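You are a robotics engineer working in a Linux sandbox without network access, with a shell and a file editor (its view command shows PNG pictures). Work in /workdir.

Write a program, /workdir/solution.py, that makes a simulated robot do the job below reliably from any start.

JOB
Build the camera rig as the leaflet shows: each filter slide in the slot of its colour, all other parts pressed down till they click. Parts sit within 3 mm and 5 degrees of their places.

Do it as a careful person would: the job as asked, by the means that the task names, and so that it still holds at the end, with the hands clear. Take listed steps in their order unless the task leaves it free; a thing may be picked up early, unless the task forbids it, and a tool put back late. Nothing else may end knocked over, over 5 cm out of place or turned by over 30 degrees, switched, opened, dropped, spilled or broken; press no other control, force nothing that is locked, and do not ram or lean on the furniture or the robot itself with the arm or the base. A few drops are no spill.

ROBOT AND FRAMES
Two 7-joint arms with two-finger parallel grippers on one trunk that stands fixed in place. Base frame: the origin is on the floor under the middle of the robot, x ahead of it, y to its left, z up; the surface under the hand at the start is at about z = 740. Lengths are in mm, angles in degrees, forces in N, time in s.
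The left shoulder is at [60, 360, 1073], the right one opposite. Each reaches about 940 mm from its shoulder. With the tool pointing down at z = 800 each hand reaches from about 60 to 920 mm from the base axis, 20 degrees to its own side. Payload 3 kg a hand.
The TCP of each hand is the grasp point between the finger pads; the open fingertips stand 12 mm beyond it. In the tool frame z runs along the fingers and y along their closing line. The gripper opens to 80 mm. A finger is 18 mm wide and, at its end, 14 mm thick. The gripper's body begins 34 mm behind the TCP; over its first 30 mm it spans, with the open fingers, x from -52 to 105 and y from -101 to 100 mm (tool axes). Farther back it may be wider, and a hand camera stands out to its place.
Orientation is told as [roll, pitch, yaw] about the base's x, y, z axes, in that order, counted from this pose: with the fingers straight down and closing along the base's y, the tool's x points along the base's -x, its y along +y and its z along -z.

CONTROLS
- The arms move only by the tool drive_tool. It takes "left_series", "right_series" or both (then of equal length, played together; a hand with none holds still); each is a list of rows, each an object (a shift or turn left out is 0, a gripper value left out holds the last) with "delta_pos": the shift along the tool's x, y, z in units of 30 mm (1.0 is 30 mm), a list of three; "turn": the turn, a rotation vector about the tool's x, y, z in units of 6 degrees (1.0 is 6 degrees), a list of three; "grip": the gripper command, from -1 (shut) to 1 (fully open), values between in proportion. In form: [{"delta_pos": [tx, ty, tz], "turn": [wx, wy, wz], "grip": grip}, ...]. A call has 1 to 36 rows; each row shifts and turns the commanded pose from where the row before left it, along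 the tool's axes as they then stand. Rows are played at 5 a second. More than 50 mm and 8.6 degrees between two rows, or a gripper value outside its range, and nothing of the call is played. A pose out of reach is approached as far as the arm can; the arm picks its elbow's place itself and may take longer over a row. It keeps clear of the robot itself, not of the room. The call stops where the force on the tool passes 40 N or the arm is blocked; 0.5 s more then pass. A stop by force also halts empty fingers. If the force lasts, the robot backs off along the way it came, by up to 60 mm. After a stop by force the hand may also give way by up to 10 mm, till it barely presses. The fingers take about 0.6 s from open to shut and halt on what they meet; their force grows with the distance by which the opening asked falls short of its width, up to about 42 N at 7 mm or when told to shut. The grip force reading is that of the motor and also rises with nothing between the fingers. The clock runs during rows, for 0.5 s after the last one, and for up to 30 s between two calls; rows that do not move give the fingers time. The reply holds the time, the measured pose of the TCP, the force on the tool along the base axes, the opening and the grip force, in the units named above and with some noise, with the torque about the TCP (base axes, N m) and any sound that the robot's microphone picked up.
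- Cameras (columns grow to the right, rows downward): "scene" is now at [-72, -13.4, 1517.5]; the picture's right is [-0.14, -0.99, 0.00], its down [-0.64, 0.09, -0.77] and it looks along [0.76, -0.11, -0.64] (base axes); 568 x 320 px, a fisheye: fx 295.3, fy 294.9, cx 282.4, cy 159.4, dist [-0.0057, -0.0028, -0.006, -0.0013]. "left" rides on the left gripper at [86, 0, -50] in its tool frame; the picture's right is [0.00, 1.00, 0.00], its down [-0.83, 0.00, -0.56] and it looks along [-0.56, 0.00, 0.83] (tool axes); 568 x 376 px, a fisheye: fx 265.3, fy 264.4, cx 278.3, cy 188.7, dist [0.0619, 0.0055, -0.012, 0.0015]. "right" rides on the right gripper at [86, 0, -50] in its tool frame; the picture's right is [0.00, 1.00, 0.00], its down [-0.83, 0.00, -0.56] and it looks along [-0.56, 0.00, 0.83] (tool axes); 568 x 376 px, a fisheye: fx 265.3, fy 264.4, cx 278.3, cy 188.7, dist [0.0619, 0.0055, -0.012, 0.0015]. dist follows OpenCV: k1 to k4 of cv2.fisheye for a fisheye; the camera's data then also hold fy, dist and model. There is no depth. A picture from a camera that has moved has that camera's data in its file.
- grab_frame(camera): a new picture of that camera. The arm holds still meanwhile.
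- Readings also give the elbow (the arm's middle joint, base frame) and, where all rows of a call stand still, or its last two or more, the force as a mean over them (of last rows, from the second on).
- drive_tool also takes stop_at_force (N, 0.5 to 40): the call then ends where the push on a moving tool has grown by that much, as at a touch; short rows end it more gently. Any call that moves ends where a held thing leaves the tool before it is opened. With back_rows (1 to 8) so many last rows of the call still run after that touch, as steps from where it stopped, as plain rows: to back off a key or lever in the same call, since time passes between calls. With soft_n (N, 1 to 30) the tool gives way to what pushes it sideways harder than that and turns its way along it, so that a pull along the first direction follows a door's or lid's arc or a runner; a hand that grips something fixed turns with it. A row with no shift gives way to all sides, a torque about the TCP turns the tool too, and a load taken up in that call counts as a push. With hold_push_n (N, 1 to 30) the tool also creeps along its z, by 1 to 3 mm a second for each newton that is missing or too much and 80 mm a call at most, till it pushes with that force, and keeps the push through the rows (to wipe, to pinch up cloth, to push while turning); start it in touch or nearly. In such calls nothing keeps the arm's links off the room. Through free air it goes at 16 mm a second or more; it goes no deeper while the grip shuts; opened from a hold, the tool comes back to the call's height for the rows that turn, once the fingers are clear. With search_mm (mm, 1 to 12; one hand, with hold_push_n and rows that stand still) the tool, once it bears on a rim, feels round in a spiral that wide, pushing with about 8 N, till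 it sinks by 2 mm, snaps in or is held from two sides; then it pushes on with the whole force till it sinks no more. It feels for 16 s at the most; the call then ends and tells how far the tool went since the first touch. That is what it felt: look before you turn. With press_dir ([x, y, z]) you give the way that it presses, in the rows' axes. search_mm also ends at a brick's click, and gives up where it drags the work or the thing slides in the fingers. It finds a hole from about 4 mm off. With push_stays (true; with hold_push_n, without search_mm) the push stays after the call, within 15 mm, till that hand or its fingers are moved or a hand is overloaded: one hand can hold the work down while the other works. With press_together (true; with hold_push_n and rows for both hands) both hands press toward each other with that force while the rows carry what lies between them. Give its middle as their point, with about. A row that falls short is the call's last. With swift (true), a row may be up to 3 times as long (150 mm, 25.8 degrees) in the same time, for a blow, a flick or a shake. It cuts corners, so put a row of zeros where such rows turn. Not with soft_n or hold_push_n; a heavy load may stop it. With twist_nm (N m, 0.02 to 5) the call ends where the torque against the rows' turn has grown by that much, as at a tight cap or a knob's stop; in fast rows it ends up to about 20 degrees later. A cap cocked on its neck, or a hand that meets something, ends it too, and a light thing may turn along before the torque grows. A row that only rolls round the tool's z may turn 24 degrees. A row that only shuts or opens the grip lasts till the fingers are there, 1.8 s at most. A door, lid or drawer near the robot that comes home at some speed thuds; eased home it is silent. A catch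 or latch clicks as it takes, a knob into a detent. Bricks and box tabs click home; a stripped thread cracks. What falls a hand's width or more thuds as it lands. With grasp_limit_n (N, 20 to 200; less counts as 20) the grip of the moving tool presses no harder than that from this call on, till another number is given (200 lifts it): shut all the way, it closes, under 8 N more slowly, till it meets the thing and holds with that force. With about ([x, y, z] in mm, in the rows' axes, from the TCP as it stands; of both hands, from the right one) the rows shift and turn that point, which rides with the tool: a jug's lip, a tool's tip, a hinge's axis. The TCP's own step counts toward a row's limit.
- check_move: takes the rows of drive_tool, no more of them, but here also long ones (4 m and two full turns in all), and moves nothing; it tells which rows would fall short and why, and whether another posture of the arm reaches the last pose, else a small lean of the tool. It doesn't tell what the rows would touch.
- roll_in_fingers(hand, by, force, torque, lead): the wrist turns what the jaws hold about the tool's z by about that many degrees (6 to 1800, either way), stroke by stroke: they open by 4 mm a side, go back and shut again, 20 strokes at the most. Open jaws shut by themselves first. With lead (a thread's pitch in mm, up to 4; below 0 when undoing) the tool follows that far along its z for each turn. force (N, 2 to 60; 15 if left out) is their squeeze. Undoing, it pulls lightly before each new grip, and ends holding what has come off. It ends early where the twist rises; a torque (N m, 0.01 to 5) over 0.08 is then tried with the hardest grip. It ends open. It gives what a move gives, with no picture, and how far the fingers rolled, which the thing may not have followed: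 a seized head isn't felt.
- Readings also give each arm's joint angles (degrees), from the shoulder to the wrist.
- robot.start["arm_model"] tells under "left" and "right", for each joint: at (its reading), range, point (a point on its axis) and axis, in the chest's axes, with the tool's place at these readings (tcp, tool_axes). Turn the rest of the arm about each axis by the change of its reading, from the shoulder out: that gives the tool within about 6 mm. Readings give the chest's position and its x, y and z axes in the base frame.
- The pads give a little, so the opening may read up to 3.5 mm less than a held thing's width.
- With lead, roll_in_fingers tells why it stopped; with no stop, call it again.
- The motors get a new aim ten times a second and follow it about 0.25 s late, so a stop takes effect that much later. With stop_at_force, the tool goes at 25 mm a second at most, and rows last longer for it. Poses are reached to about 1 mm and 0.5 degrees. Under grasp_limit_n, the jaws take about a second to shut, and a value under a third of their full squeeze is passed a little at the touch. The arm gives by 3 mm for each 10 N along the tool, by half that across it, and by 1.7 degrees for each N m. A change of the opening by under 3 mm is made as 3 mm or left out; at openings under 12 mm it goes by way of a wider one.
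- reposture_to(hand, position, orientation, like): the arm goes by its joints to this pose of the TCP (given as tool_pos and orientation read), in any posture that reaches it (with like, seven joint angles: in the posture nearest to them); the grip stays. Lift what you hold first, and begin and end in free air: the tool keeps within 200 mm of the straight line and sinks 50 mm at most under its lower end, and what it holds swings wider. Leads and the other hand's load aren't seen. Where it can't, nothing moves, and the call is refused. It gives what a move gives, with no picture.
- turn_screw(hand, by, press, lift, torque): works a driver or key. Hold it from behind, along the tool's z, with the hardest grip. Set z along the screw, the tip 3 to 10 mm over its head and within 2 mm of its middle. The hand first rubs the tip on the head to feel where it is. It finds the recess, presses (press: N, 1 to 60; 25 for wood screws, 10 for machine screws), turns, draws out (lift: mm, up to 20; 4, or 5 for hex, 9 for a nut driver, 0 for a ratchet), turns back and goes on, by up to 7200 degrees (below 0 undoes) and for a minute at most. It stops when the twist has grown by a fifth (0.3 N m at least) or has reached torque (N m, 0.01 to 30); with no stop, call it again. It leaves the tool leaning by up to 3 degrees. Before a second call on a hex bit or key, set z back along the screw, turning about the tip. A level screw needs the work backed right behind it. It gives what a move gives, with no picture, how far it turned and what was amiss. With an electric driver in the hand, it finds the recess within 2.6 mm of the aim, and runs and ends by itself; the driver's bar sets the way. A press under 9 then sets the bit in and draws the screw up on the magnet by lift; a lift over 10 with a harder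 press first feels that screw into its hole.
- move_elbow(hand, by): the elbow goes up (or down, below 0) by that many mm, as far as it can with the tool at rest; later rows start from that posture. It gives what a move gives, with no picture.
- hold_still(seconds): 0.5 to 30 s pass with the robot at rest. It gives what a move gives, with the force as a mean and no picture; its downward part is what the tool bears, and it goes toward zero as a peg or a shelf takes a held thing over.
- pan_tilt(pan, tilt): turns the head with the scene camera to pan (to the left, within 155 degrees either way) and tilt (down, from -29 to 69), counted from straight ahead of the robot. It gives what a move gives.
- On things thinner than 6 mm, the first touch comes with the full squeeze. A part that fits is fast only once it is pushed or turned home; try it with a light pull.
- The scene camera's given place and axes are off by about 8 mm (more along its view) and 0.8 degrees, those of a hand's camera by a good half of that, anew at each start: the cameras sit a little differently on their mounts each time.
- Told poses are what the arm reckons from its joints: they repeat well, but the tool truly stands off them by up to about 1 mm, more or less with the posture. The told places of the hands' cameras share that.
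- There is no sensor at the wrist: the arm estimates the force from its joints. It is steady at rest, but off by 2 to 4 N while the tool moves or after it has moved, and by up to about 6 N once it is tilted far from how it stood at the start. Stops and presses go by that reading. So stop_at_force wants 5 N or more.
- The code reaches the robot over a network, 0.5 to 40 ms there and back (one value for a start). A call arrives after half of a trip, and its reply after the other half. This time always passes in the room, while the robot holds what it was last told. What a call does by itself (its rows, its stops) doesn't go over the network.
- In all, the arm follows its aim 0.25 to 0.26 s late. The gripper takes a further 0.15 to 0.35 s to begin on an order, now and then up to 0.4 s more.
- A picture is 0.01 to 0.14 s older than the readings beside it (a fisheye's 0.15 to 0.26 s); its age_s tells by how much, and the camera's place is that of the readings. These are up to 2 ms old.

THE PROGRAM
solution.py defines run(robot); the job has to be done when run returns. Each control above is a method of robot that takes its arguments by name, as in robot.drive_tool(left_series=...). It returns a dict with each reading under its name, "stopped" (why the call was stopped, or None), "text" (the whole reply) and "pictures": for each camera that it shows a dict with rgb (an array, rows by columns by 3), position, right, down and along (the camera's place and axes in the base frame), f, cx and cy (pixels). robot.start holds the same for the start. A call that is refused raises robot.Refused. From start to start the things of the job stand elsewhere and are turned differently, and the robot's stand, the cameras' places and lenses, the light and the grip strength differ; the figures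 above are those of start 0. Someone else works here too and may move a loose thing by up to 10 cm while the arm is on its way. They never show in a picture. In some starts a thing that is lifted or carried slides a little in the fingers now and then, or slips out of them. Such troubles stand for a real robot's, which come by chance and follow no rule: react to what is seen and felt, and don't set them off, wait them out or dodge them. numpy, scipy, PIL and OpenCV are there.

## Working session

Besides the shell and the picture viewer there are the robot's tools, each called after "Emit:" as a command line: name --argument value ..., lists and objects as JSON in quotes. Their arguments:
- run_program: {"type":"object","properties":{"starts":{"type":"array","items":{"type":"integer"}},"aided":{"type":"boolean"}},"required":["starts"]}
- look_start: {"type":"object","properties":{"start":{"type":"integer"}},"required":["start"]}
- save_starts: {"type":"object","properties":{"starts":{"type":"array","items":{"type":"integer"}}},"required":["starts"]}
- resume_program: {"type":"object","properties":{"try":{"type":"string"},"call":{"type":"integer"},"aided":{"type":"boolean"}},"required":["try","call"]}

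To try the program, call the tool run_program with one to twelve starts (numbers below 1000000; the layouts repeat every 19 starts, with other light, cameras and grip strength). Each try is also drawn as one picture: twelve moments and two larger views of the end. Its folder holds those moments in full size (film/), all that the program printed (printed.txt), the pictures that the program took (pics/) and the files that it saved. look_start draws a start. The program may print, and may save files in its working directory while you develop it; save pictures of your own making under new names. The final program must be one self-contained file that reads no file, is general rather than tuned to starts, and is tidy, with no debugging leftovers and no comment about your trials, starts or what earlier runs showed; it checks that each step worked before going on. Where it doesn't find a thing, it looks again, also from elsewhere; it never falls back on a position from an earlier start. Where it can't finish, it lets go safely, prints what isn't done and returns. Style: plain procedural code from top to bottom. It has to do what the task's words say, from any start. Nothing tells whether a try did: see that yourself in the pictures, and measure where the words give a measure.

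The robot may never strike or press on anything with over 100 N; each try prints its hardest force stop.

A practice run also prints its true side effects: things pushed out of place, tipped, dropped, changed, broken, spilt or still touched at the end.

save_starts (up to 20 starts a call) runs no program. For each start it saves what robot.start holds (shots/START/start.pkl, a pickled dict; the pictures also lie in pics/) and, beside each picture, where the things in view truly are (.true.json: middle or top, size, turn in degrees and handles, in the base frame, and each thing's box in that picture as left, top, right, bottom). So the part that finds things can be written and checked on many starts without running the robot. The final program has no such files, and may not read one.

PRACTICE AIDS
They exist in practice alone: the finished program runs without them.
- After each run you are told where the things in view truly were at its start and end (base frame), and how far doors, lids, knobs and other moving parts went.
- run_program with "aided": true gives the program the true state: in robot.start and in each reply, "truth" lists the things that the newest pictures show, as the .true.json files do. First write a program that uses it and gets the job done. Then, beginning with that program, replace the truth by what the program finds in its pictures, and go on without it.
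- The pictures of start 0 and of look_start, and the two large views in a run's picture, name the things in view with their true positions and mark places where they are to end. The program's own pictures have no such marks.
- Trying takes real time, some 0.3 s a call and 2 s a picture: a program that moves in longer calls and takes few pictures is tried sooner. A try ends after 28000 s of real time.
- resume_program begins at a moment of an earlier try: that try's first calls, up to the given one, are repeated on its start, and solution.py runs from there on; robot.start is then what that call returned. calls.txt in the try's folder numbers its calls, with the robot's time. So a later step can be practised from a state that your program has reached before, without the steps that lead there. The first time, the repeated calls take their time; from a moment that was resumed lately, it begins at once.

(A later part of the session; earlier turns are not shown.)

```bash
cd /workdir && cat src/e_vision.py src/f_finding.py
```

```text
# ---------------------------------------------------------------- pictures

def project(view, points):
    """Pixels of points in a fisheye view."""
    local = (points - view.frame[:3, 3]) @ view.frame[:3, :3]
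    side = np.hypot(local[..., 0], local[..., 1]) + 1e-9
    angle = np.arctan2(side, local[..., 2])
    bent = angle * np.polyval(view.bend, np.minimum(angle, 1.3) ** 2)
    return local[..., :2] * (bent / side)[..., None] * view.focal + view.centre


def rays_of(view, pixels):
    flat = (pixels - view.centre) / view.focal
    angle = bent = np.linalg.norm(flat, axis=-1, keepdims=True) + 1e-9
    for _ in range(5):
        angle = bent / np.polyval(view.bend, angle ** 2)
    return np.concatenate([flat / bent * np.sin(angle), np.cos(angle)], -1) @ view.frame[:3, :3].T


def sample(image, pixels):
    """Values of an image at a two-dimensional array of pixels; zero outside it."""
    return cv2.remap(image, pixels.astype(np.float32), None, cv2.INTER_LINEAR)


def looks_of(colours):
    """How dark, orange, blue and green colours are; all about zero for the bare table."""
    level = colours.mean(-1, keepdims=True)
    hues = colours @ np.array([[0.71, -0.71, -0.41], [0, 0, 0.82], [-0.71, 0.71, -0.41]]) / (level + 0.15)
    return np.concatenate([np.clip((0.78 - level) / 0.42, 0, 1), np.clip((hues - 0.1) / 0.25, 0, 1.4)],
                          -1).astype(np.float32)


def lighting(rgb, valid):
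    """The colour that the lit table has across a picture: a smooth fit to its bright pixels."""
    down, right = np.indices(valid.shape) / 250 - np.reshape(valid.shape, (2, 1, 1)) / 500
    terms = np.dstack([np.ones(valid.shape), down, right, down ** 2, down * right, right ** 2])
    pixels, basis = rgb[valid][::11], terms[valid][::11]
    level = np.log(pixels.min(1) + 1)
    weights = np.r_[np.percentile(level, 82), np.zeros(5)]
    for _ in range(3):
        lit = np.abs(level - basis @ weights - 0.02) < 0.15
        weights = np.linalg.solve(basis[lit].T @ basis[lit] + np.diag([1e-3] + [40] * 5), basis[lit].T @ level[lit])
    return (np.exp(terms @ weights)[..., None] * np.median(pixels[lit] / np.exp(basis[lit] @ weights)[:, None], 0))


def robot_mask(view, hand, shape):
    """Pixels that show the grippers or the other arm."""
    rays = rays_of(view, np.indices((shape[1] // 4, shape[0] // 4)).T.reshape(-1, 2) * 4 + 1.5)
    eye = view.frame[:3, 3]
    grippers = [(gripper_of(round(width_of(one)), False), tool_of(one)) for one in HANDS]
    hidden = np.isfinite(render(grippers, eye, rays)[0])
    centres = balls_of(OTHER[hand], joints_of(OTHER[hand]))[:ARM_BALLS] - eye
    ahead = np.maximum(rays @ centres.T, 0)
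    hidden |= ((centres ** 2).sum(1) - ahead ** 2 < RADII[:ARM_BALLS] ** 2).any(1)
    hidden = cv2.dilate(hidden.reshape(shape[0] // 4, -1).astype(np.uint8), np.ones((3, 3)))
    return cv2.resize(hidden, shape[::-1], interpolation=cv2.INTER_NEAREST) > 0


def view_of(picture, hand):
    """A picture with its camera's pose, scaled so that the lit table is about 1 in each colour."""
    rgb = np.asarray(picture["rgb"], np.float32)
    axes = np.array([picture["right"], picture["down"], picture["along"]]).T
    view = Record(hand=hand, told=pose(picture["position"], Rotation.from_matrix(axes).as_matrix()),
                  focal=np.array([picture["f"], picture["fy"]]), centre=np.array([picture["cx"], picture["cy"]]),
                  bend=np.r_[picture["dist"][::-1], 1])
    remount(view)
    rows, columns = np.indices(rgb.shape[:2])
    valid = np.hypot(columns - view.centre[0], rows - view.centre[1]) < 1.08 * view.focal[0]
    valid[:2] = valid[-2:] = valid[:, :2] = valid[:, -2:] = False
    valid &= ~robot_mask(view, hand, rgb.shape[:2])
    view.valid = valid.astype(np.float32)
    view.smooth = cv2.GaussianBlur(np.float32(rgb / np.maximum(lighting(rgb, valid), 20)), (0, 0), 0.7)
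    view.looks = looks_of(view.smooth) * view.valid[..., None]
    return view


def remount(view):
    """Corrects a view's pose by how its camera sits on the hand."""
    offset = WORLD.mounts[view.hand]
    view.frame = view.told @ pose(offset[:3], turn(offset[3:]))


def look(hand):
    return view_of(WORLD.robot.grab_frame(camera=hand)["pictures"][hand], hand)


def render(scene, origin, rays):
    """Depth and colour along rays into a list of (model, pose); the table's colour where none is met."""
    depth, colour = np.full(len(rays), np.inf), np.ones((len(rays), 3))
    for model, frame in scene:
        hit, paint = cast(model, frame, origin, rays)
        nearer = hit < depth
        depth[nearer], colour[nearer] = hit[nearer], paint[nearer]
    return depth, colour


def visible_edges(model, frame, view, scene):
    """Points on the edges that the view should show, with the colour step across each."""
    eye, rotation = view.frame[:3, 3], frame[:3, :3]
    sight = unit(model.core - carry(inverse(frame), eye))
    facing = (model.sides * sight[:, None]).sum(2) < 0
    shown = facing & ~model.buried
    kept = np.flatnonzero(shown.any(1))
    first = shown[kept].argmax(1)
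    near, far = model.sides[kept, first], model.sides[kept, 1 - first]
    crease, outline = shown[kept].all(1), ~facing[kept].all(1)
    across = unit(np.cross(model.along[kept], sight[kept]))
    across *= np.sign((across * (far - near * (far * near).sum(1, keepdims=True))).sum(1, keepdims=True))
    points = carry(frame, model.core[kept] + model.radius[kept] * np.where(outline[:, None], across, unit(near + far)))
    across, owner = across @ rotation.T, model.owner[kept]
    distance = np.linalg.norm(points - eye, axis=1)
    rays = unit(points + 0.001 * distance[:, None] * across - eye)
    depth, beyond = cast(model, frame, eye, rays, owner)
    other_depth, other_colour = render(scene, eye, rays)
    beyond = np.where((other_depth <= depth)[:, None], other_colour, beyond)
    own = model.colours[model.first[owner]]
    inside = shade(own, near @ rotation[2])
    beyond = np.where(crease[:, None], shade(own, far @ rotation[2]), beyond)
    contrast = np.linalg.norm(beyond - inside, axis=1) / np.linalg.norm(beyond + inside, axis=1)
    pixels = project(view, points)
    tangent = project(view, points + model.along[kept] @ rotation.T) - pixels
    normal = unit(tangent[:, ::-1] * [1, -1])
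    normal *= np.sign((normal * (project(view, points + across) - pixels)).sum(1, keepdims=True))
    good = (np.minimum(depth, other_depth) > distance - 1.0) & (contrast > 0.11) & (points[:, 2] > WORLD.table - 3)
    if good.any():
        good &= sample(view.valid, pixels[None])[0] > 0.99
    weight = np.minimum(contrast / 0.45, 1) * np.minimum(np.linalg.norm(tangent, axis=1) / 1.2, 1)
    return Record(points=points[good], pixels=pixels[good], normal=normal[good],
                  step=unit(beyond - inside)[good], weight=weight[good], contrast=contrast[good])


def edge_peaks(view, edges, reach):
    """Along each edge's normal, how strongly and exactly where the picture steps as expected."""
    steps = np.arange(-reach - 2, reach + 3)
    profile = sample(view.smooth, edges.pixels[:, None] + steps[:, None] * edges.normal[:, None])
    level = np.linalg.norm(profile[:, 1:-1], axis=2)[:, 1:-1] + 0.25
    slope = ((profile[:, 2:] - profile[:, :-2]) * edges.step[:, None]).sum(2)
    before, here, after = slope[:, :-2], slope[:, 1:-1], slope[:, 2:]
    strength = np.clip(here / level / (0.45 * edges.contrast[:, None]) - 0.2, 0, 1) * (here >= before) * (here > after)
    return strength, steps[2:-2] + np.clip(0.5 * (after - before) / np.maximum(2 * here - before - after, 1e-6), -0.5, 0.5)


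def edge_motion(view, edges, pivot):
    """Pixels that each edge moves along its normal for each mm and degree about the pivot."""
    shift = np.stack([((project(view, edges.points + 0.1 * axis) - edges.pixels) * edges.normal).sum(1) / 0.1
                      for axis in (X, Y, Z)], 1)
    return np.hstack([shift, np.radians(np.cross(edges.points - pivot, shift))])


def nearest_peak(strength, place, shift, width):
    """For each edge, the offset to its best peak near the shift and how well that one fits."""
    offset = place - shift[:, None]
    quality = strength / (1 + (offset / width) ** 2) ** 2
    best = quality.argmax(1)
    rows = np.arange(len(best))
    return offset[rows, best], quality[rows, best]




def edge_terms(model, frame, view, scene, pivot, reach):
    """For the edges in a view: peaks, motion with the thing, motion with the camera, and weights."""
    edges = visible_edges(model, frame, view, scene)
    if not len(edges.points):
        return [np.zeros((0, n)) for n in (2 * reach + 1, 2 * reach + 1, 6, 6)] + [np.zeros(0)]
    with_camera = -edge_motion(view, edges, view.frame[:3, 3]) @ np.kron(np.eye(2), view.frame[:3, :3])
    return [*edge_peaks(view, edges, reach), edge_motion(view, edges, pivot), with_camera, edges.weight]


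def leeway(shift, twist, axes=np.eye(3)):
    """Columns of the errors to be expected in a pose, along and about these axes."""
    return np.kron(np.eye(2), axes) * np.r_[shift, twist]


def best_step(strength, place, motion, weight, errors):
    """Among random steps within the leeway, the one that brings most edges near to peaks."""
    reach = strength.shape[1] // 2
    field = (strength[:, None] / (1 + ((np.arange(-reach, reach + 1)[:, None] - place[:, None]) / 2) ** 2)).max(2)
    field = np.pad(field * weight[:, None], ((0, 0), (1, 1)))
    best = np.zeros((1, 6))
    for scale in (1, 0.4, 0.15):
        trials = np.vstack([best, best[RANDOM.integers(len(best), size=600)] + scale * RANDOM.normal(size=(600, 6))])
        shifts = np.clip(np.rint(trials @ errors.T @ motion.T).astype(int) + reach + 1, 0, 2 * reach + 2)
        score = field[np.arange(len(field)), shifts].sum(1) - 0.3 * (trials ** 2).sum(1)
        best = trials[np.argsort(-score)[:6]]
    return errors @ best[0]


def fit(thing, frame, views, errors, pivot=None):
    """The pose near a given one that puts a thing's edges on those in the views, and the share found."""
    scene, prior, total = others(thing), np.linalg.inv(errors @ errors.T), np.zeros(6)
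    pivot = carry(frame, thing.model.middle) if pivot is None else pivot
    for reach, widths in ((18, (2.5, 2)), (6, (2, 1.5, 1.2)), (4, (1, 1))):
        terms = [edge_terms(thing.model, frame, view, scene, pivot + total[:3], reach) for view in views]
        strength, place, motion, _, weight = map(np.concatenate, zip(*terms))
        if weight.sum() < 12:
            return frame, 0.0
        step = best_step(strength, place, motion, weight, errors) if reach > 10 else np.zeros(6)
        for width in np.repeat(widths, 3):
            offset, quality = nearest_peak(strength, place, motion @ step, width)
            pull = motion.T * quality * weight * 0.5
            step += np.linalg.solve(pull @ motion + prior, pull @ offset - prior @ (total + step))
        frame, total = nudge(frame, step, pivot + total[:3]), total + step
    return frame, quality @ weight / weight.sum()


def calibrate(things, views):
    """Finds how the cameras sit on the hands, together with the poses of the things that they saw."""
    errors = np.r_[np.tile([5, 5, 5, 0.6, 0.6, 0.6], 2), np.tile([20, 20, 10, 3, 3, 10], len(things))]
    for width in (5, 4, 3, 2, 1.5, 1, 1):
        normal, pulls = np.diag(errors ** -2), np.zeros(len(errors))
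        pulls[:12] = -np.concatenate([WORLD.mounts[hand] for hand in HANDS]) / errors[:12] ** 2
        for (index, thing), view in itertools.product(enumerate(things, 2), views):
            strength, place, motion, with_camera, weight = edge_terms(
                thing.model, thing.frame, view, others(thing), carry(thing.frame, thing.model.middle), int(2 * width + 2))
            offset, quality = nearest_peak(strength, place, np.zeros(len(weight)), width)
            columns = np.r_[np.arange(6) + 6 * HANDS.index(view.hand), np.arange(6) + 6 * index]
            motion = np.c_[with_camera, motion]
            pull = motion.T * quality * weight * 0.2
            normal[np.ix_(columns, columns)] += pull @ motion
            pulls[columns] += pull @ offset
        steps = np.linalg.solve(normal, pulls).reshape(-1, 6)
        for hand, step in zip(HANDS, steps):
            WORLD.mounts[hand] = WORLD.mounts[hand] + step
        for thing, step in zip(things, steps[2:]):
            thing.frame = nudge(thing.frame, step, carry(thing.frame, thing.model.middle))
        for view in views:
            remount(view)


# ---------------------------------------------------------------- finding things

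def level_grid(middle, cell, count):
    """A level square of points, count cells to each side of the middle."""
    return middle + np.insert(np.indices((2 * count + 1,) * 2).transpose(1, 2, 0) - count, 2, 0, 2) * cell


def seen_at(view, points, cell, scene):
    """A view's looks at a grid of points, and how far neither the robot nor the scene hides each."""
    eye, pixels = view.frame[:3, 3], project(view, points)
    blur = 0.35 * cell * view.focal[0] / np.linalg.norm(points.mean((0, 1)) - eye)
    hidden = np.isfinite(render(scene, eye, unit(points - eye).reshape(-1, 3))[0]).reshape(points.shape[:2])
    known = (sample(view.valid, pixels) > 0.99) & (cv2.dilate(hidden.astype(np.uint8), np.ones((3, 3))) == 0)
    return sample(cv2.GaussianBlur(view.looks, (0, 0), blur), pixels) * known[..., None], known


def likeness(thing, frames, views, cells=30, shifts=0):
    """How like the views (0 to 1) a thing looks at each pose and each level shift; and those shifts."""
    model, cell, half = thing.model, thing.model.size / cells, int(1.4 * cells)
    points = level_grid(np.mean([carry(frame, model.middle) for frame in frames], 0), cell, half + shifts)
    inner = points[shifts:len(points) - shifts, shifts:len(points) - shifts]
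    match, total, margin = 0, 1e-6, np.ones((cells // 4 * 2 + 1,) * 2)
    for view in views:
        seen, known = seen_at(view, points, cell, others(thing))
        seen, rays = seen * thing.telling, unit(inner - view.frame[:3, 3]).reshape(-1, 3)
        depth, colour = map(np.array, zip(*[cast(model, frame, view.frame[:3, 3], rays) for frame in frames]))
        inside = np.isfinite(depth).astype(np.float32)
        wanted = looks_of(colour) * thing.telling * inside[..., None]
        around = np.array([cv2.dilate(one.reshape(inner.shape[:2]), margin).ravel() for one in inside])
        layers = np.dstack([seen, 0.9 * known + 0.1, (seen ** 2).sum(2)]).astype(np.float32)
        windows = sliding_window_view(layers, inner.shape[:2], (0, 1)).reshape(-1, 6, len(rays))
        match += 2 * wanted.transpose(0, 2, 1).reshape(len(frames), -1) @ windows[:, :4].reshape(len(windows), -1).T
        total += (wanted ** 2).sum(2) @ windows[:, 4].T + around @ windows[:, 5].T
    return match / total, level_grid(0, cell, shifts).reshape(-1, 3)


def views_on(point, size, views, count):
    """The views that show the surroundings of a point best."""
    def worth(view):
        sight = point - view.frame[:3, 3]
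        shown = sample(view.valid, project(view, level_grid(point, size / 3, 3))).mean()
        return shown ** 2 * -unit(sight)[2] / np.linalg.norm(sight)

    ranked = sorted(views, key=worth, reverse=True)
    return [view for view in ranked[:count] if worth(view) > 0.2 * worth(ranked[0])]


def table_map(views):
    """A grid of points over the table, the mean looks of each, and whether any view shows it."""
    points = level_grid(np.array([700, 0, WORLD.table + 8]), 8.0, 95)
    marks, counts = 0, 0
    for view in views:
        seen, known = seen_at(view, points, 8.0, others())
        known &= unit(points - view.frame[:3, 3])[..., 2] < -0.5
        marks, counts = marks + np.linalg.norm(seen, axis=2) * known, counts + known
    return points, marks / np.maximum(counts, 1), counts > 0


def outline_table(views):
    """Notes the table's outline: the hull of the largest bright patch."""
    points, marks, shown = table_map(views)
    labels = cv2.connectedComponents(cv2.erode(np.uint8(shown & (marks < 0.03)), np.ones((3, 3))))[1]
    WORLD.outline = ConvexHull(points[labels == np.bincount(labels[labels > 0]).argmax()][:, :2]).equations


def inland(points):
    """How far points lie within the table's outline."""
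    return -(points[..., :2] @ WORLD.outline[:, :2].T + WORLD.outline[:, 2]).max(-1)


def blots(views):
    """Places on the table that look dark or coloured and belong to no known thing."""
    points, marks, _ = table_map(views)
    marks *= inland(points) > 0
    peaks = cv2.GaussianBlur(marks, (0, 0), 2.2) - cv2.GaussianBlur(marks, (0, 0), 10)
    found = []
    while peaks.max() > 0.12 and len(found) < 24:
        found.append(points.reshape(-1, 3)[peaks.argmax()])
        peaks[np.linalg.norm(points - found[-1], axis=2) < 60] = 0
    return found


def guesses_at(thing, views, place, count, step):
    """Likeness and pose for each way of resting near a place, by the views that show it best."""
    shown = views_on(place, thing.model.size, views, count)
    frames = [pose([*place[:2], WORLD.table], turn(Z * yaw)) @ rest
              for rest in thing.rests for yaw in range(0, 360, step)]
    if not shown:
        return [(0, frames[0])]
    scores, shifts = likeness(thing, frames, shown, 12, 12)
    return [(score.max(), pose(shifts[score.argmax()]) @ frame) for score, frame in zip(scores, frames)]


def find(thing, views, places):
    """Looks for a thing resting near any of these places and, if it is there, notes its pose."""
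    if len(places) > 3:
        places = sorted(places, key=lambda place: -max(score for score, _ in guesses_at(thing, views, place, 2, 40)))
    guesses = sorted((guess for place in places[:3] for guess in guesses_at(thing, views, place, 3, 12)),
                     key=lambda guess: -guess[0])
    tried, results, cell = [], [], thing.model.size / 12
    for score, frame in guesses:
        if len(tried) == 6 or score < max(guesses[0][0] - 0.12, 0.35):
            break
        if not any(same_pose(thing, frame, earlier, 3 * cell, 26) for earlier in tried):
            tried.append(frame)
            shown = views_on(carry(frame, thing.model.middle), thing.model.size, views, 4)
            frame, support = fit(thing, frame, shown, leeway([0.6 * cell, 0.6 * cell, 3], [1.5, 1.5, 5]))
            results.append((likeness(thing, [frame], shown)[0].item() + 0.25 * support, frame))
    score, frame = max(results, key=lambda result: result[0], default=(0, None))
    if score > 0.7:
        thing.frame = frame
    return score > 0.7


def same_pose(thing, one, two, distance, angle):
    """Whether two poses of a thing are this near to each other, or its twin's is."""
    return any(np.all(np.array(apart(one, two @ pose(rotation=turn(Z * half)), thing.model.middle)) < (distance, angle))
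               for half in ((0, 180) if thing.twin else (0,)))


def aimed(point, distance, bearing, dip):
    """The tool's pose whose camera looks at a point, clear of the fingers, along a bearing and down by dip."""
    tilt = turn(Z * bearing) @ turn(Y * (dip - 68))
    sight = turn(Z * bearing) @ turn(Y * dip) @ X
    return pose(point - distance * sight, tilt @ DOWNWARD) @ pose([-86, 0, 50])


def look_from(hand, tools):
    """A view from the first of these poses that is easy to reach, or None."""
    things, other_arm = obstacles(WORLD.held[hand]), balls_of(OTHER[hand], joints_of(OTHER[hand]))
    for tool in tools:
        way = hand_room(tool, 80, things) > 35 and stance(hand, [tool], things, other_arm)
        if way and way.cost < 5:
            travel(hand, way.joints[0])
            drive(hand, tool, pause=2)
            return look(hand)
    return None


def look_around(hand, point, distance, bearings):
    """Views of a point from about these bearings, counted from the shoulder's."""
    offset = point - SHOULDERS[hand]
    ahead = np.degrees(np.arctan2(offset[1], offset[0]))
    views = [look_from(hand, [aimed(point, distance + farther, ahead + bearing * share, dip)
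                              for farther in (0, 60, 140) for share in (1, 0.7, 0.4) for dip in (58, 70, 46)])
             for bearing in bearings]
    return [view for view in views if view]


def sweep(height):
    """Views of the whole table from above, by each hand over its own half."""
    views = []
    for hand, side in zip(HANDS, (1, -1)):
        park(OTHER[hand])
        for x, y, bearing, dip in ((520, 400, 0, 80), (820, 330, 0, 72), (800, 40, -30, 70), (500, 100, -80, 76)):
            point = np.array([x, y * side, WORLD.table])
            views.append(look_from(hand, [aimed(point, height, bearing * side, dip - less) for less in (0, 8, 16)]))
    return [view for view in views if view]
```

```bash
cd /workdir && cat dev/load.py dev/ed.py dev/tsurvey.py dev/tcol.py dev/exp2.py
```

```text
import sys,pickle,time,glob,json,os; sys.path.insert(0,'/workdir/dev')
_src=''.join(open(f).read() for f in sorted(glob.glob('/workdir/src/*.py')))
open('/tmp/joined.py','w').write(_src)
exec(compile(_src,'/tmp/joined.py','exec'))
np.set_printoptions(precision=2,suppress=True,linewidth=200)
def sub(f,a,b,n=1):
    f='/workdir/src/'+f; s=open(f).read(); assert a in s,(f,a); open(f,'w').write(s.replace(a,b) if n==0 else s.replace(a,b,n))
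def between(f,a,b,new):
    f='/workdir/src/'+f; s=open(f).read(); i=s.index(a); j=s.index(b,i+1) if b else len(s); open(f,'w').write(s[:i]+new+s[j:])
exec(open('/workdir/dev/load.py').read())
NAMES={'stand':'camera table stand','camera':'box camera','battery':'block battery','matte box':'matte box','blue slide':'blue filter slide','orange slide':'orange filter slide','handle':'carrying handle','monitor':'field monitor','holder':'slotted holder','leaflet':'leaflet'}
def overlay(v,things,s=2):
    im=(255*np.clip(v.smooth*0.85,0,1)**0.7*(0.6+0.4*v.valid[...,None])).astype(np.uint8)
    im=cv2.resize(im,None,fx=s,fy=s,interpolation=cv2.INTER_CUBIC)
    for t in things:
        if t.frame is None: continue
        e=visible_edges(t.model,t.frame,v,others(t))
        if not len(e.pixels): continue
        _,q=nearest_peak(*edge_peaks(v,e,4),np.zeros(len(e.pixels)),1)
        for p,g in zip(e.pixels,q): cv2.circle(im,tuple(np.round(((p+.5)*s-.5)*16).astype(int)),10,(0,255,0) if g>0.4 else (255,0,0),-1,cv2.LINE_AA,4)
    return im[::-1,::-1]
def sheet(ims,cols,fn):
    ims=list(ims)
    while len(ims)%cols: ims.append(ims[0]*0)
    cv2.imwrite(fn,np.vstack([np.hstack(ims[i:i+cols]) for i in range(0,len(ims),cols)])[:,:,::-1])
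def setup(run):
    L=pickle.load(open(run+'/log.pkl','rb'))
    WORLD.table=740.; WORLD.held={h:None for h in HANDS}; WORLD.mounts={h:np.zeros(6) for h in HANDS}
    stand,leaf,holder,P=make_things(); WORLD.things=[stand,leaf,P[3],P[4],P[0],P[2],holder,P[6],P[5],P[1]]
    V=[]
    for h,pic,st,tr in L: WORLD.state=st; V.append(view_of(pic,h))
    T={t['name']:t for l in L for t in l[3]}
    return V,T
def report(t,T):
    if t.frame is None: return '%s NOT FOUND'%t.name
    if NAMES[t.name] not in T: return '%s %s'%(t.name,t.frame[:3,3])
    tr=T[NAMES[t.name]]; c=carry(t.frame,t.model.middle)
    return '%-12s d %s up %s yawx %.0f true yaw %.0f'%(t.name,(c-tr['centre']).round(1),t.frame[2,:3].round(2),np.degrees(np.arctan2(t.frame[1,0],t.frame[0,0])),tr['yaw'])
if __name__=='__main__':
  _lk=likeness; _fit=fit; RES=[]
  def fit(*a,**k):
      r=_fit(*a,**k); RES.append([r[1]]); return r
  def likeness(th,fr,v,cells=30,shifts=0):
      r=_lk(th,fr,v,cells,shifts)
      if not shifts and RES: RES[-1].append(r[0].item())
      return r
  for run in sys.argv[1:]:
    t0=time.time(); V,T=setup(run); print('==',run,len(V),round(time.time()-t0,1))
    outline_table(V[:8])
    for t in WORLD.things:
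        t0=time.time(); B=blots(V[:8]); t1=time.time(); RES.clear(); find(t,V[:8],B)
        if t.name=='leaflet': t.model=model_of(easel_solids(),6)
        print(len(B),'%.1f %.1f'%(t1-t0,time.time()-t1),report(t,T),' '.join('%.2f/%.2f'%(b,a) for a,b in RES))
    t0=time.time(); calibrate([t for t in WORLD.things if t.frame is not None and t.name!='leaflet'],V); print(WORLD.mounts,time.time()-t0)
    for t in WORLD.things: print('    ',report(t,T))
    sheet([overlay(v,WORLD.things,1) for v in V[:12]],3,'dev/a.png')
exec(open('/workdir/dev/tsurvey.py').read().split("if __name__")[0])
def true_frame(t,T):
    tr=T[NAMES[t.name]]; n=t.name
    R={'camera':turn(X*90),'battery':turn(Y*90),'matte box':turn(-Y*90) if tr['tilt']>45 else np.eye(3),'handle':turn(-Y*5)@turn(X*90),'monitor':turn(X*94)}.get(n,np.eye(3))
    return pose(tr['centre'],turn(Z*tr['yaw'])@R)@pose(-t.model.middle)
if __name__=='__main__':
  import collections
  ALL=collections.defaultdict(list); TAB=[]; OUT={}
  for run in sorted(glob.glob('runs/00[89]_*')):
    V,T=setup(run)
    for t in WORLD.things: t.frame=true_frame(t,T) if NAMES[t.name] in T else None
    calibrate([t for t in WORLD.things if t.frame is not None and t.name!='leaflet'],V)
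    OUT[run]=(dict(WORLD.mounts),{t.name:t.frame for t in WORLD.things})
    print(run,WORLD.mounts,' '.join('%.1f,%.1f,%.1f'%tuple(carry(t.frame,t.model.middle)-T[NAMES[t.name]]['centre']) for t in WORLD.things if t.name in('stand','camera','battery','matte box','monitor')))
    for v in V:
        px=np.indices((284,188)).T.reshape(-1,2)*2; rays=rays_of(v,px); eye=v.frame[:3,3]; obs=v.smooth[px[:,1],px[:,0]]; ok=v.valid[px[:,1],px[:,0]]>0
        D,C=render(others(),eye,rays)
        same=(cv2.dilate(C.sum(1).reshape(188,284),np.ones((3,3)))==cv2.erode(C.sum(1).reshape(188,284),np.ones((3,3)))).ravel()
        for t in WORLD.things:
            if t.frame is None: continue
            d,c=cast(t.model,t.frame,eye,rays); m=ok&same&np.isfinite(d)&(d<=D)
            for s in set(x.colour for x in t.model.solids):
                k=c[m]/np.array(s); hit=(np.ptp(k,axis=1)<1e-4)
                for nm,lo,hi in(('up',.97,1.001),('side',.73,.79)):
                    sel=hit&(k[:,0]>lo)&(k[:,0]<hi)
                    if sel.sum()>4: ALL[t.name,s,nm].append(np.median(obs[m][sel],0))
        P=eye+rays*((740-eye[2])/rays[:,2])[:,None]; m=ok&~np.isfinite(D)&(rays[:,2]<-.5)&(P[:,0]>380)&(P[:,0]<950)&(abs(P[:,1]+100)<520)
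        TAB.append(np.percentile(obs[m].mean(1),[1,3,10,50,90]))
  pickle.dump(OUT,open('dev/truefit.pkl','wb'))
  print(np.percentile(TAB,[5,50,95],axis=0))
  for k in sorted(ALL): a=np.array(ALL[k]); print(k,len(a),np.median(a,0),np.percentile(a.mean(1),[2,10,90,98]))


import pickle
LOG=[]
_look=look
def look(hand):
    r=WORLD.robot.grab_frame(camera=hand)
    LOG.append((hand,r['pictures'][hand],{k:v for k,v in WORLD.state.items() if k not in('pictures','truth')},r.get('truth')))
    return True
def run(robot):
    WORLD.robot,WORLD.state,WORLD.table=robot,robot.start,740.0
    WORLD.held={h:None for h in HANDS}; WORLD.mounts={h:np.zeros(6) for h in HANDS}; WORLD.things=[]
    print(len(sweep(450)))
    T={t['name']:t for l in LOG for t in l[3]}
    s=np.array(T['camera table stand']['centre'])
    for h in HANDS[::-1]:
        park(OTHER[h]); print(len(look_around(h,s,300,(-80,0,80))))
    pickle.dump(LOG,open('log.pkl','wb'))
    print(WORLD.state['clock'])
```

```bash
cd /workdir && ls runs runs/006_start3 runs/009_start5 shots/0 && time python3 dev/tsurvey.py runs/008_start0 runs/009_start5
```

```text
runs:
002_start1
003_start3
004_start3
005_start3
006_start3
007_start3
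008_start0
008_start1
009_start10
009_start11
009_start12
009_start13
009_start2
009_start3
009_start4
009_start5
009_start6
009_start7
009_start8
009_start9

runs/006_start3:
calls.txt
film
film.png
pics
printed.txt
snaps.pkl
solution.py

runs/009_start5:
calls.txt
film
film.png
log.pkl
pics
printed.txt
solution.py

shots/0:
pics
start.pkl
== runs/008_start0 14 1.6
24 0.1 3.1 stand        d [-0.1  5.5 -4.2] up [ 0.01 -0.01  1.  ] yawx 2 true yaw 3 0.91/0.37 0.88/0.25
24 0.2 1.3 leaflet      d [-2.2  1.8 -1. ] up [-0.01  0.01  1.  ] yawx -88 true yaw -88 0.91/0.55
20 0.2 1.1 blue slide NOT FOUND 0.63/0.21
20 0.2 1.3 orange slide NOT FOUND 0.53/0.41 0.48/0.16 0.48/0.21
20 0.2 6.2 camera       d [-0.8  4.7 -0.5] up [0.01 1.   0.01] yawx 167 true yaw 168 0.87/0.38 0.84/0.33 0.76/0.22
17 0.2 8.6 matte box    d [-0.3  2.5 -3.3] up [ 1.    0.01 -0.  ] yawx -14 true yaw 79 0.90/0.35 0.87/0.33 0.80/0.22 0.80/0.20 0.78/0.21 0.80/0.11
12 0.2 1.5 holder       d [ 69.3 207.9  -2.6] up [-0.01 -0.    1.  ] yawx 71 true yaw -83 0.86/0.14 0.84/0.09 0.84/0.08 0.79/0.07 0.78/0.07 0.76/0.06
11 0.2 2.0 monitor      d [  9.  591.4   0.4] up [-0.02  1.   -0.06] yawx 36 true yaw 161 0.87/0.24 0.88/0.21 0.80/0.01 0.79/0.01 0.79/0.01 0.78/0.01
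10 0.2 1.8 handle       d [-1.7  1.6 -0.6] up [ 0.09  1.   -0.01] yawx 106 true yaw 106 0.87/0.50 0.78/0.17
8 0.2 1.3 battery      d [ 350.2 -596.    16.5] up [-0. -0. -1.] yawx -144 true yaw -146 0.79/0.00 0.79/0.00 0.79/0.01 0.78/0.01 0.77/0.00 0.79/0.01
{'left': array([ 4.77,  3.42, -2.45, -0.34, -0.77, -0.49]), 'right': array([ 1.04, -0.17, -0.71, -0.04, -0.34, -0.06])} 3.0274651050567627
     stand        d [-0.4  1.2  0.6] up [0. 0. 1.] yawx 3 true yaw 3
     leaflet      d [-2.2  1.8 -1. ] up [-0.01  0.01  1.  ] yawx -88 true yaw -88
     blue slide NOT FOUND
     orange slide NOT FOUND
     camera       d [-0.6  2.1 -0.1] up [0.   1.   0.02] yawx 168 true yaw 168
     matte box    d [-0.4  0.7 -1.5] up [1.   0.   0.01] yawx 69 true yaw 79
     holder       d [ 70.7 204.2  -1. ] up [-0.05  0.11  0.99] yawx 70 true yaw -83
     monitor      d [ 12.2 592.2   1.7] up [ 0.09  0.99 -0.05] yawx 36 true yaw 161
     handle       d [-0.9  0.1 -0.8] up [0.1  1.   0.01] yawx 106 true yaw 106
     battery      d [ 363.7 -586.1    3.2] up [-0.02  0.02 -1.  ] yawx -147 true yaw -146
== runs/009_start5 14 1.0
24 0.1 2.4 stand        d [-0.1 10.  -3.3] up [ 0.   -0.01  1.  ] yawx 174 true yaw 174 0.88/0.33 0.84/0.25
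23 0.1 1.0 leaflet      d [11.4  5.2 -7.1] up [-0.05 -0.01  1.  ] yawx -89 true yaw -91 0.86/0.32
18 0.2 1.2 blue slide NOT FOUND 0.52/0.27 0.46/0.14 0.49/0.15 0.43/0.11 0.35/0.17
18 0.2 1.2 orange slide NOT FOUND 0.49/0.40 0.45/0.16 0.30/0.07 0.46/0.18 0.39/0.12
18 0.2 5.9 camera       d [ 5.5 11.1  0.3] up [-0.01  1.    0.02] yawx -165 true yaw -162 0.85/0.29 0.84/0.26 0.80/0.19 0.76/0.15 0.74/0.15 0.75/0.16
16 0.2 6.8 matte box    d [ 9.4  4.1 -6.9] up [-0.    0.01  1.  ] yawx -72 true yaw -72 0.85/0.40 0.82/0.25 0.78/0.21 0.80/0.15 0.78/0.14 0.75/0.14
12 0.2 1.6 holder       d [118.7 213.3  -1.2] up [ 0. -0.  1.] yawx 136 true yaw -100 0.86/0.13 0.84/0.09 0.81/0.08 0.80/0.14 0.79/0.07 0.77/0.08
10 0.2 2.2 monitor      d [-139.6  436.9    7.2] up [ 0.    1.   -0.08] yawx -138 true yaw -135 0.87/0.23 0.87/0.17 0.83/0.10 0.83/0.10 0.81/0.09 0.82/0.09
9 0.2 1.9 handle       d [-8.4 11.3  0.4] up [ 0.09  1.   -0.  ] yawx -17 true yaw -17 0.72/0.30 0.63/0.19 0.66/0.11
8 0.2 1.3 battery      d [ 455.1 -438.    16.9] up [ 0. -0.  1.] yawx 12 true yaw 41 0.75/0.00 0.76/0.00 0.76/0.00 0.74/0.00 0.73/0.00 0.73/0.00
{'left': array([-4.12,  2.71,  6.88, -0.56,  0.1 ,  0.14]), 'right': array([-2.19,  0.64, -3.9 ,  0.71, -0.03, -0.02])} 3.011388063430786
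     stand        d [-0.7  3.   0.5] up [-0. -0.  1.] yawx 174 true yaw 174
     leaflet      d [11.4  5.2 -7.1] up [-0.05 -0.01  1.  ] yawx -89 true yaw -91
     blue slide NOT FOUND
     orange slide NOT FOUND
     camera       d [1.  3.6 1. ] up [0. 1. 0.] yawx -162 true yaw -162
     matte box    d [ 3.4  1.5 -2.2] up [-0. -0.  1.] yawx -73 true yaw -72
     holder       d [113.1 208.7   1.7] up [0.   0.08 1.  ] yawx 134 true yaw -100
     monitor      d [-138.6  432.9   10.6] up [0.08 1.   0.01] yawx -136 true yaw -135
     handle       d [-1.2  3.2  1.9] up [ 0.11  0.99 -0.03] yawx -17 true yaw -17
     battery      d [ 454.1 -421.    26.3] up [ 0.04 -0.    1.  ] yawx 15 true yaw 41
real	1m8.099s
user	2m5.580s
sys	0m0.833s
```

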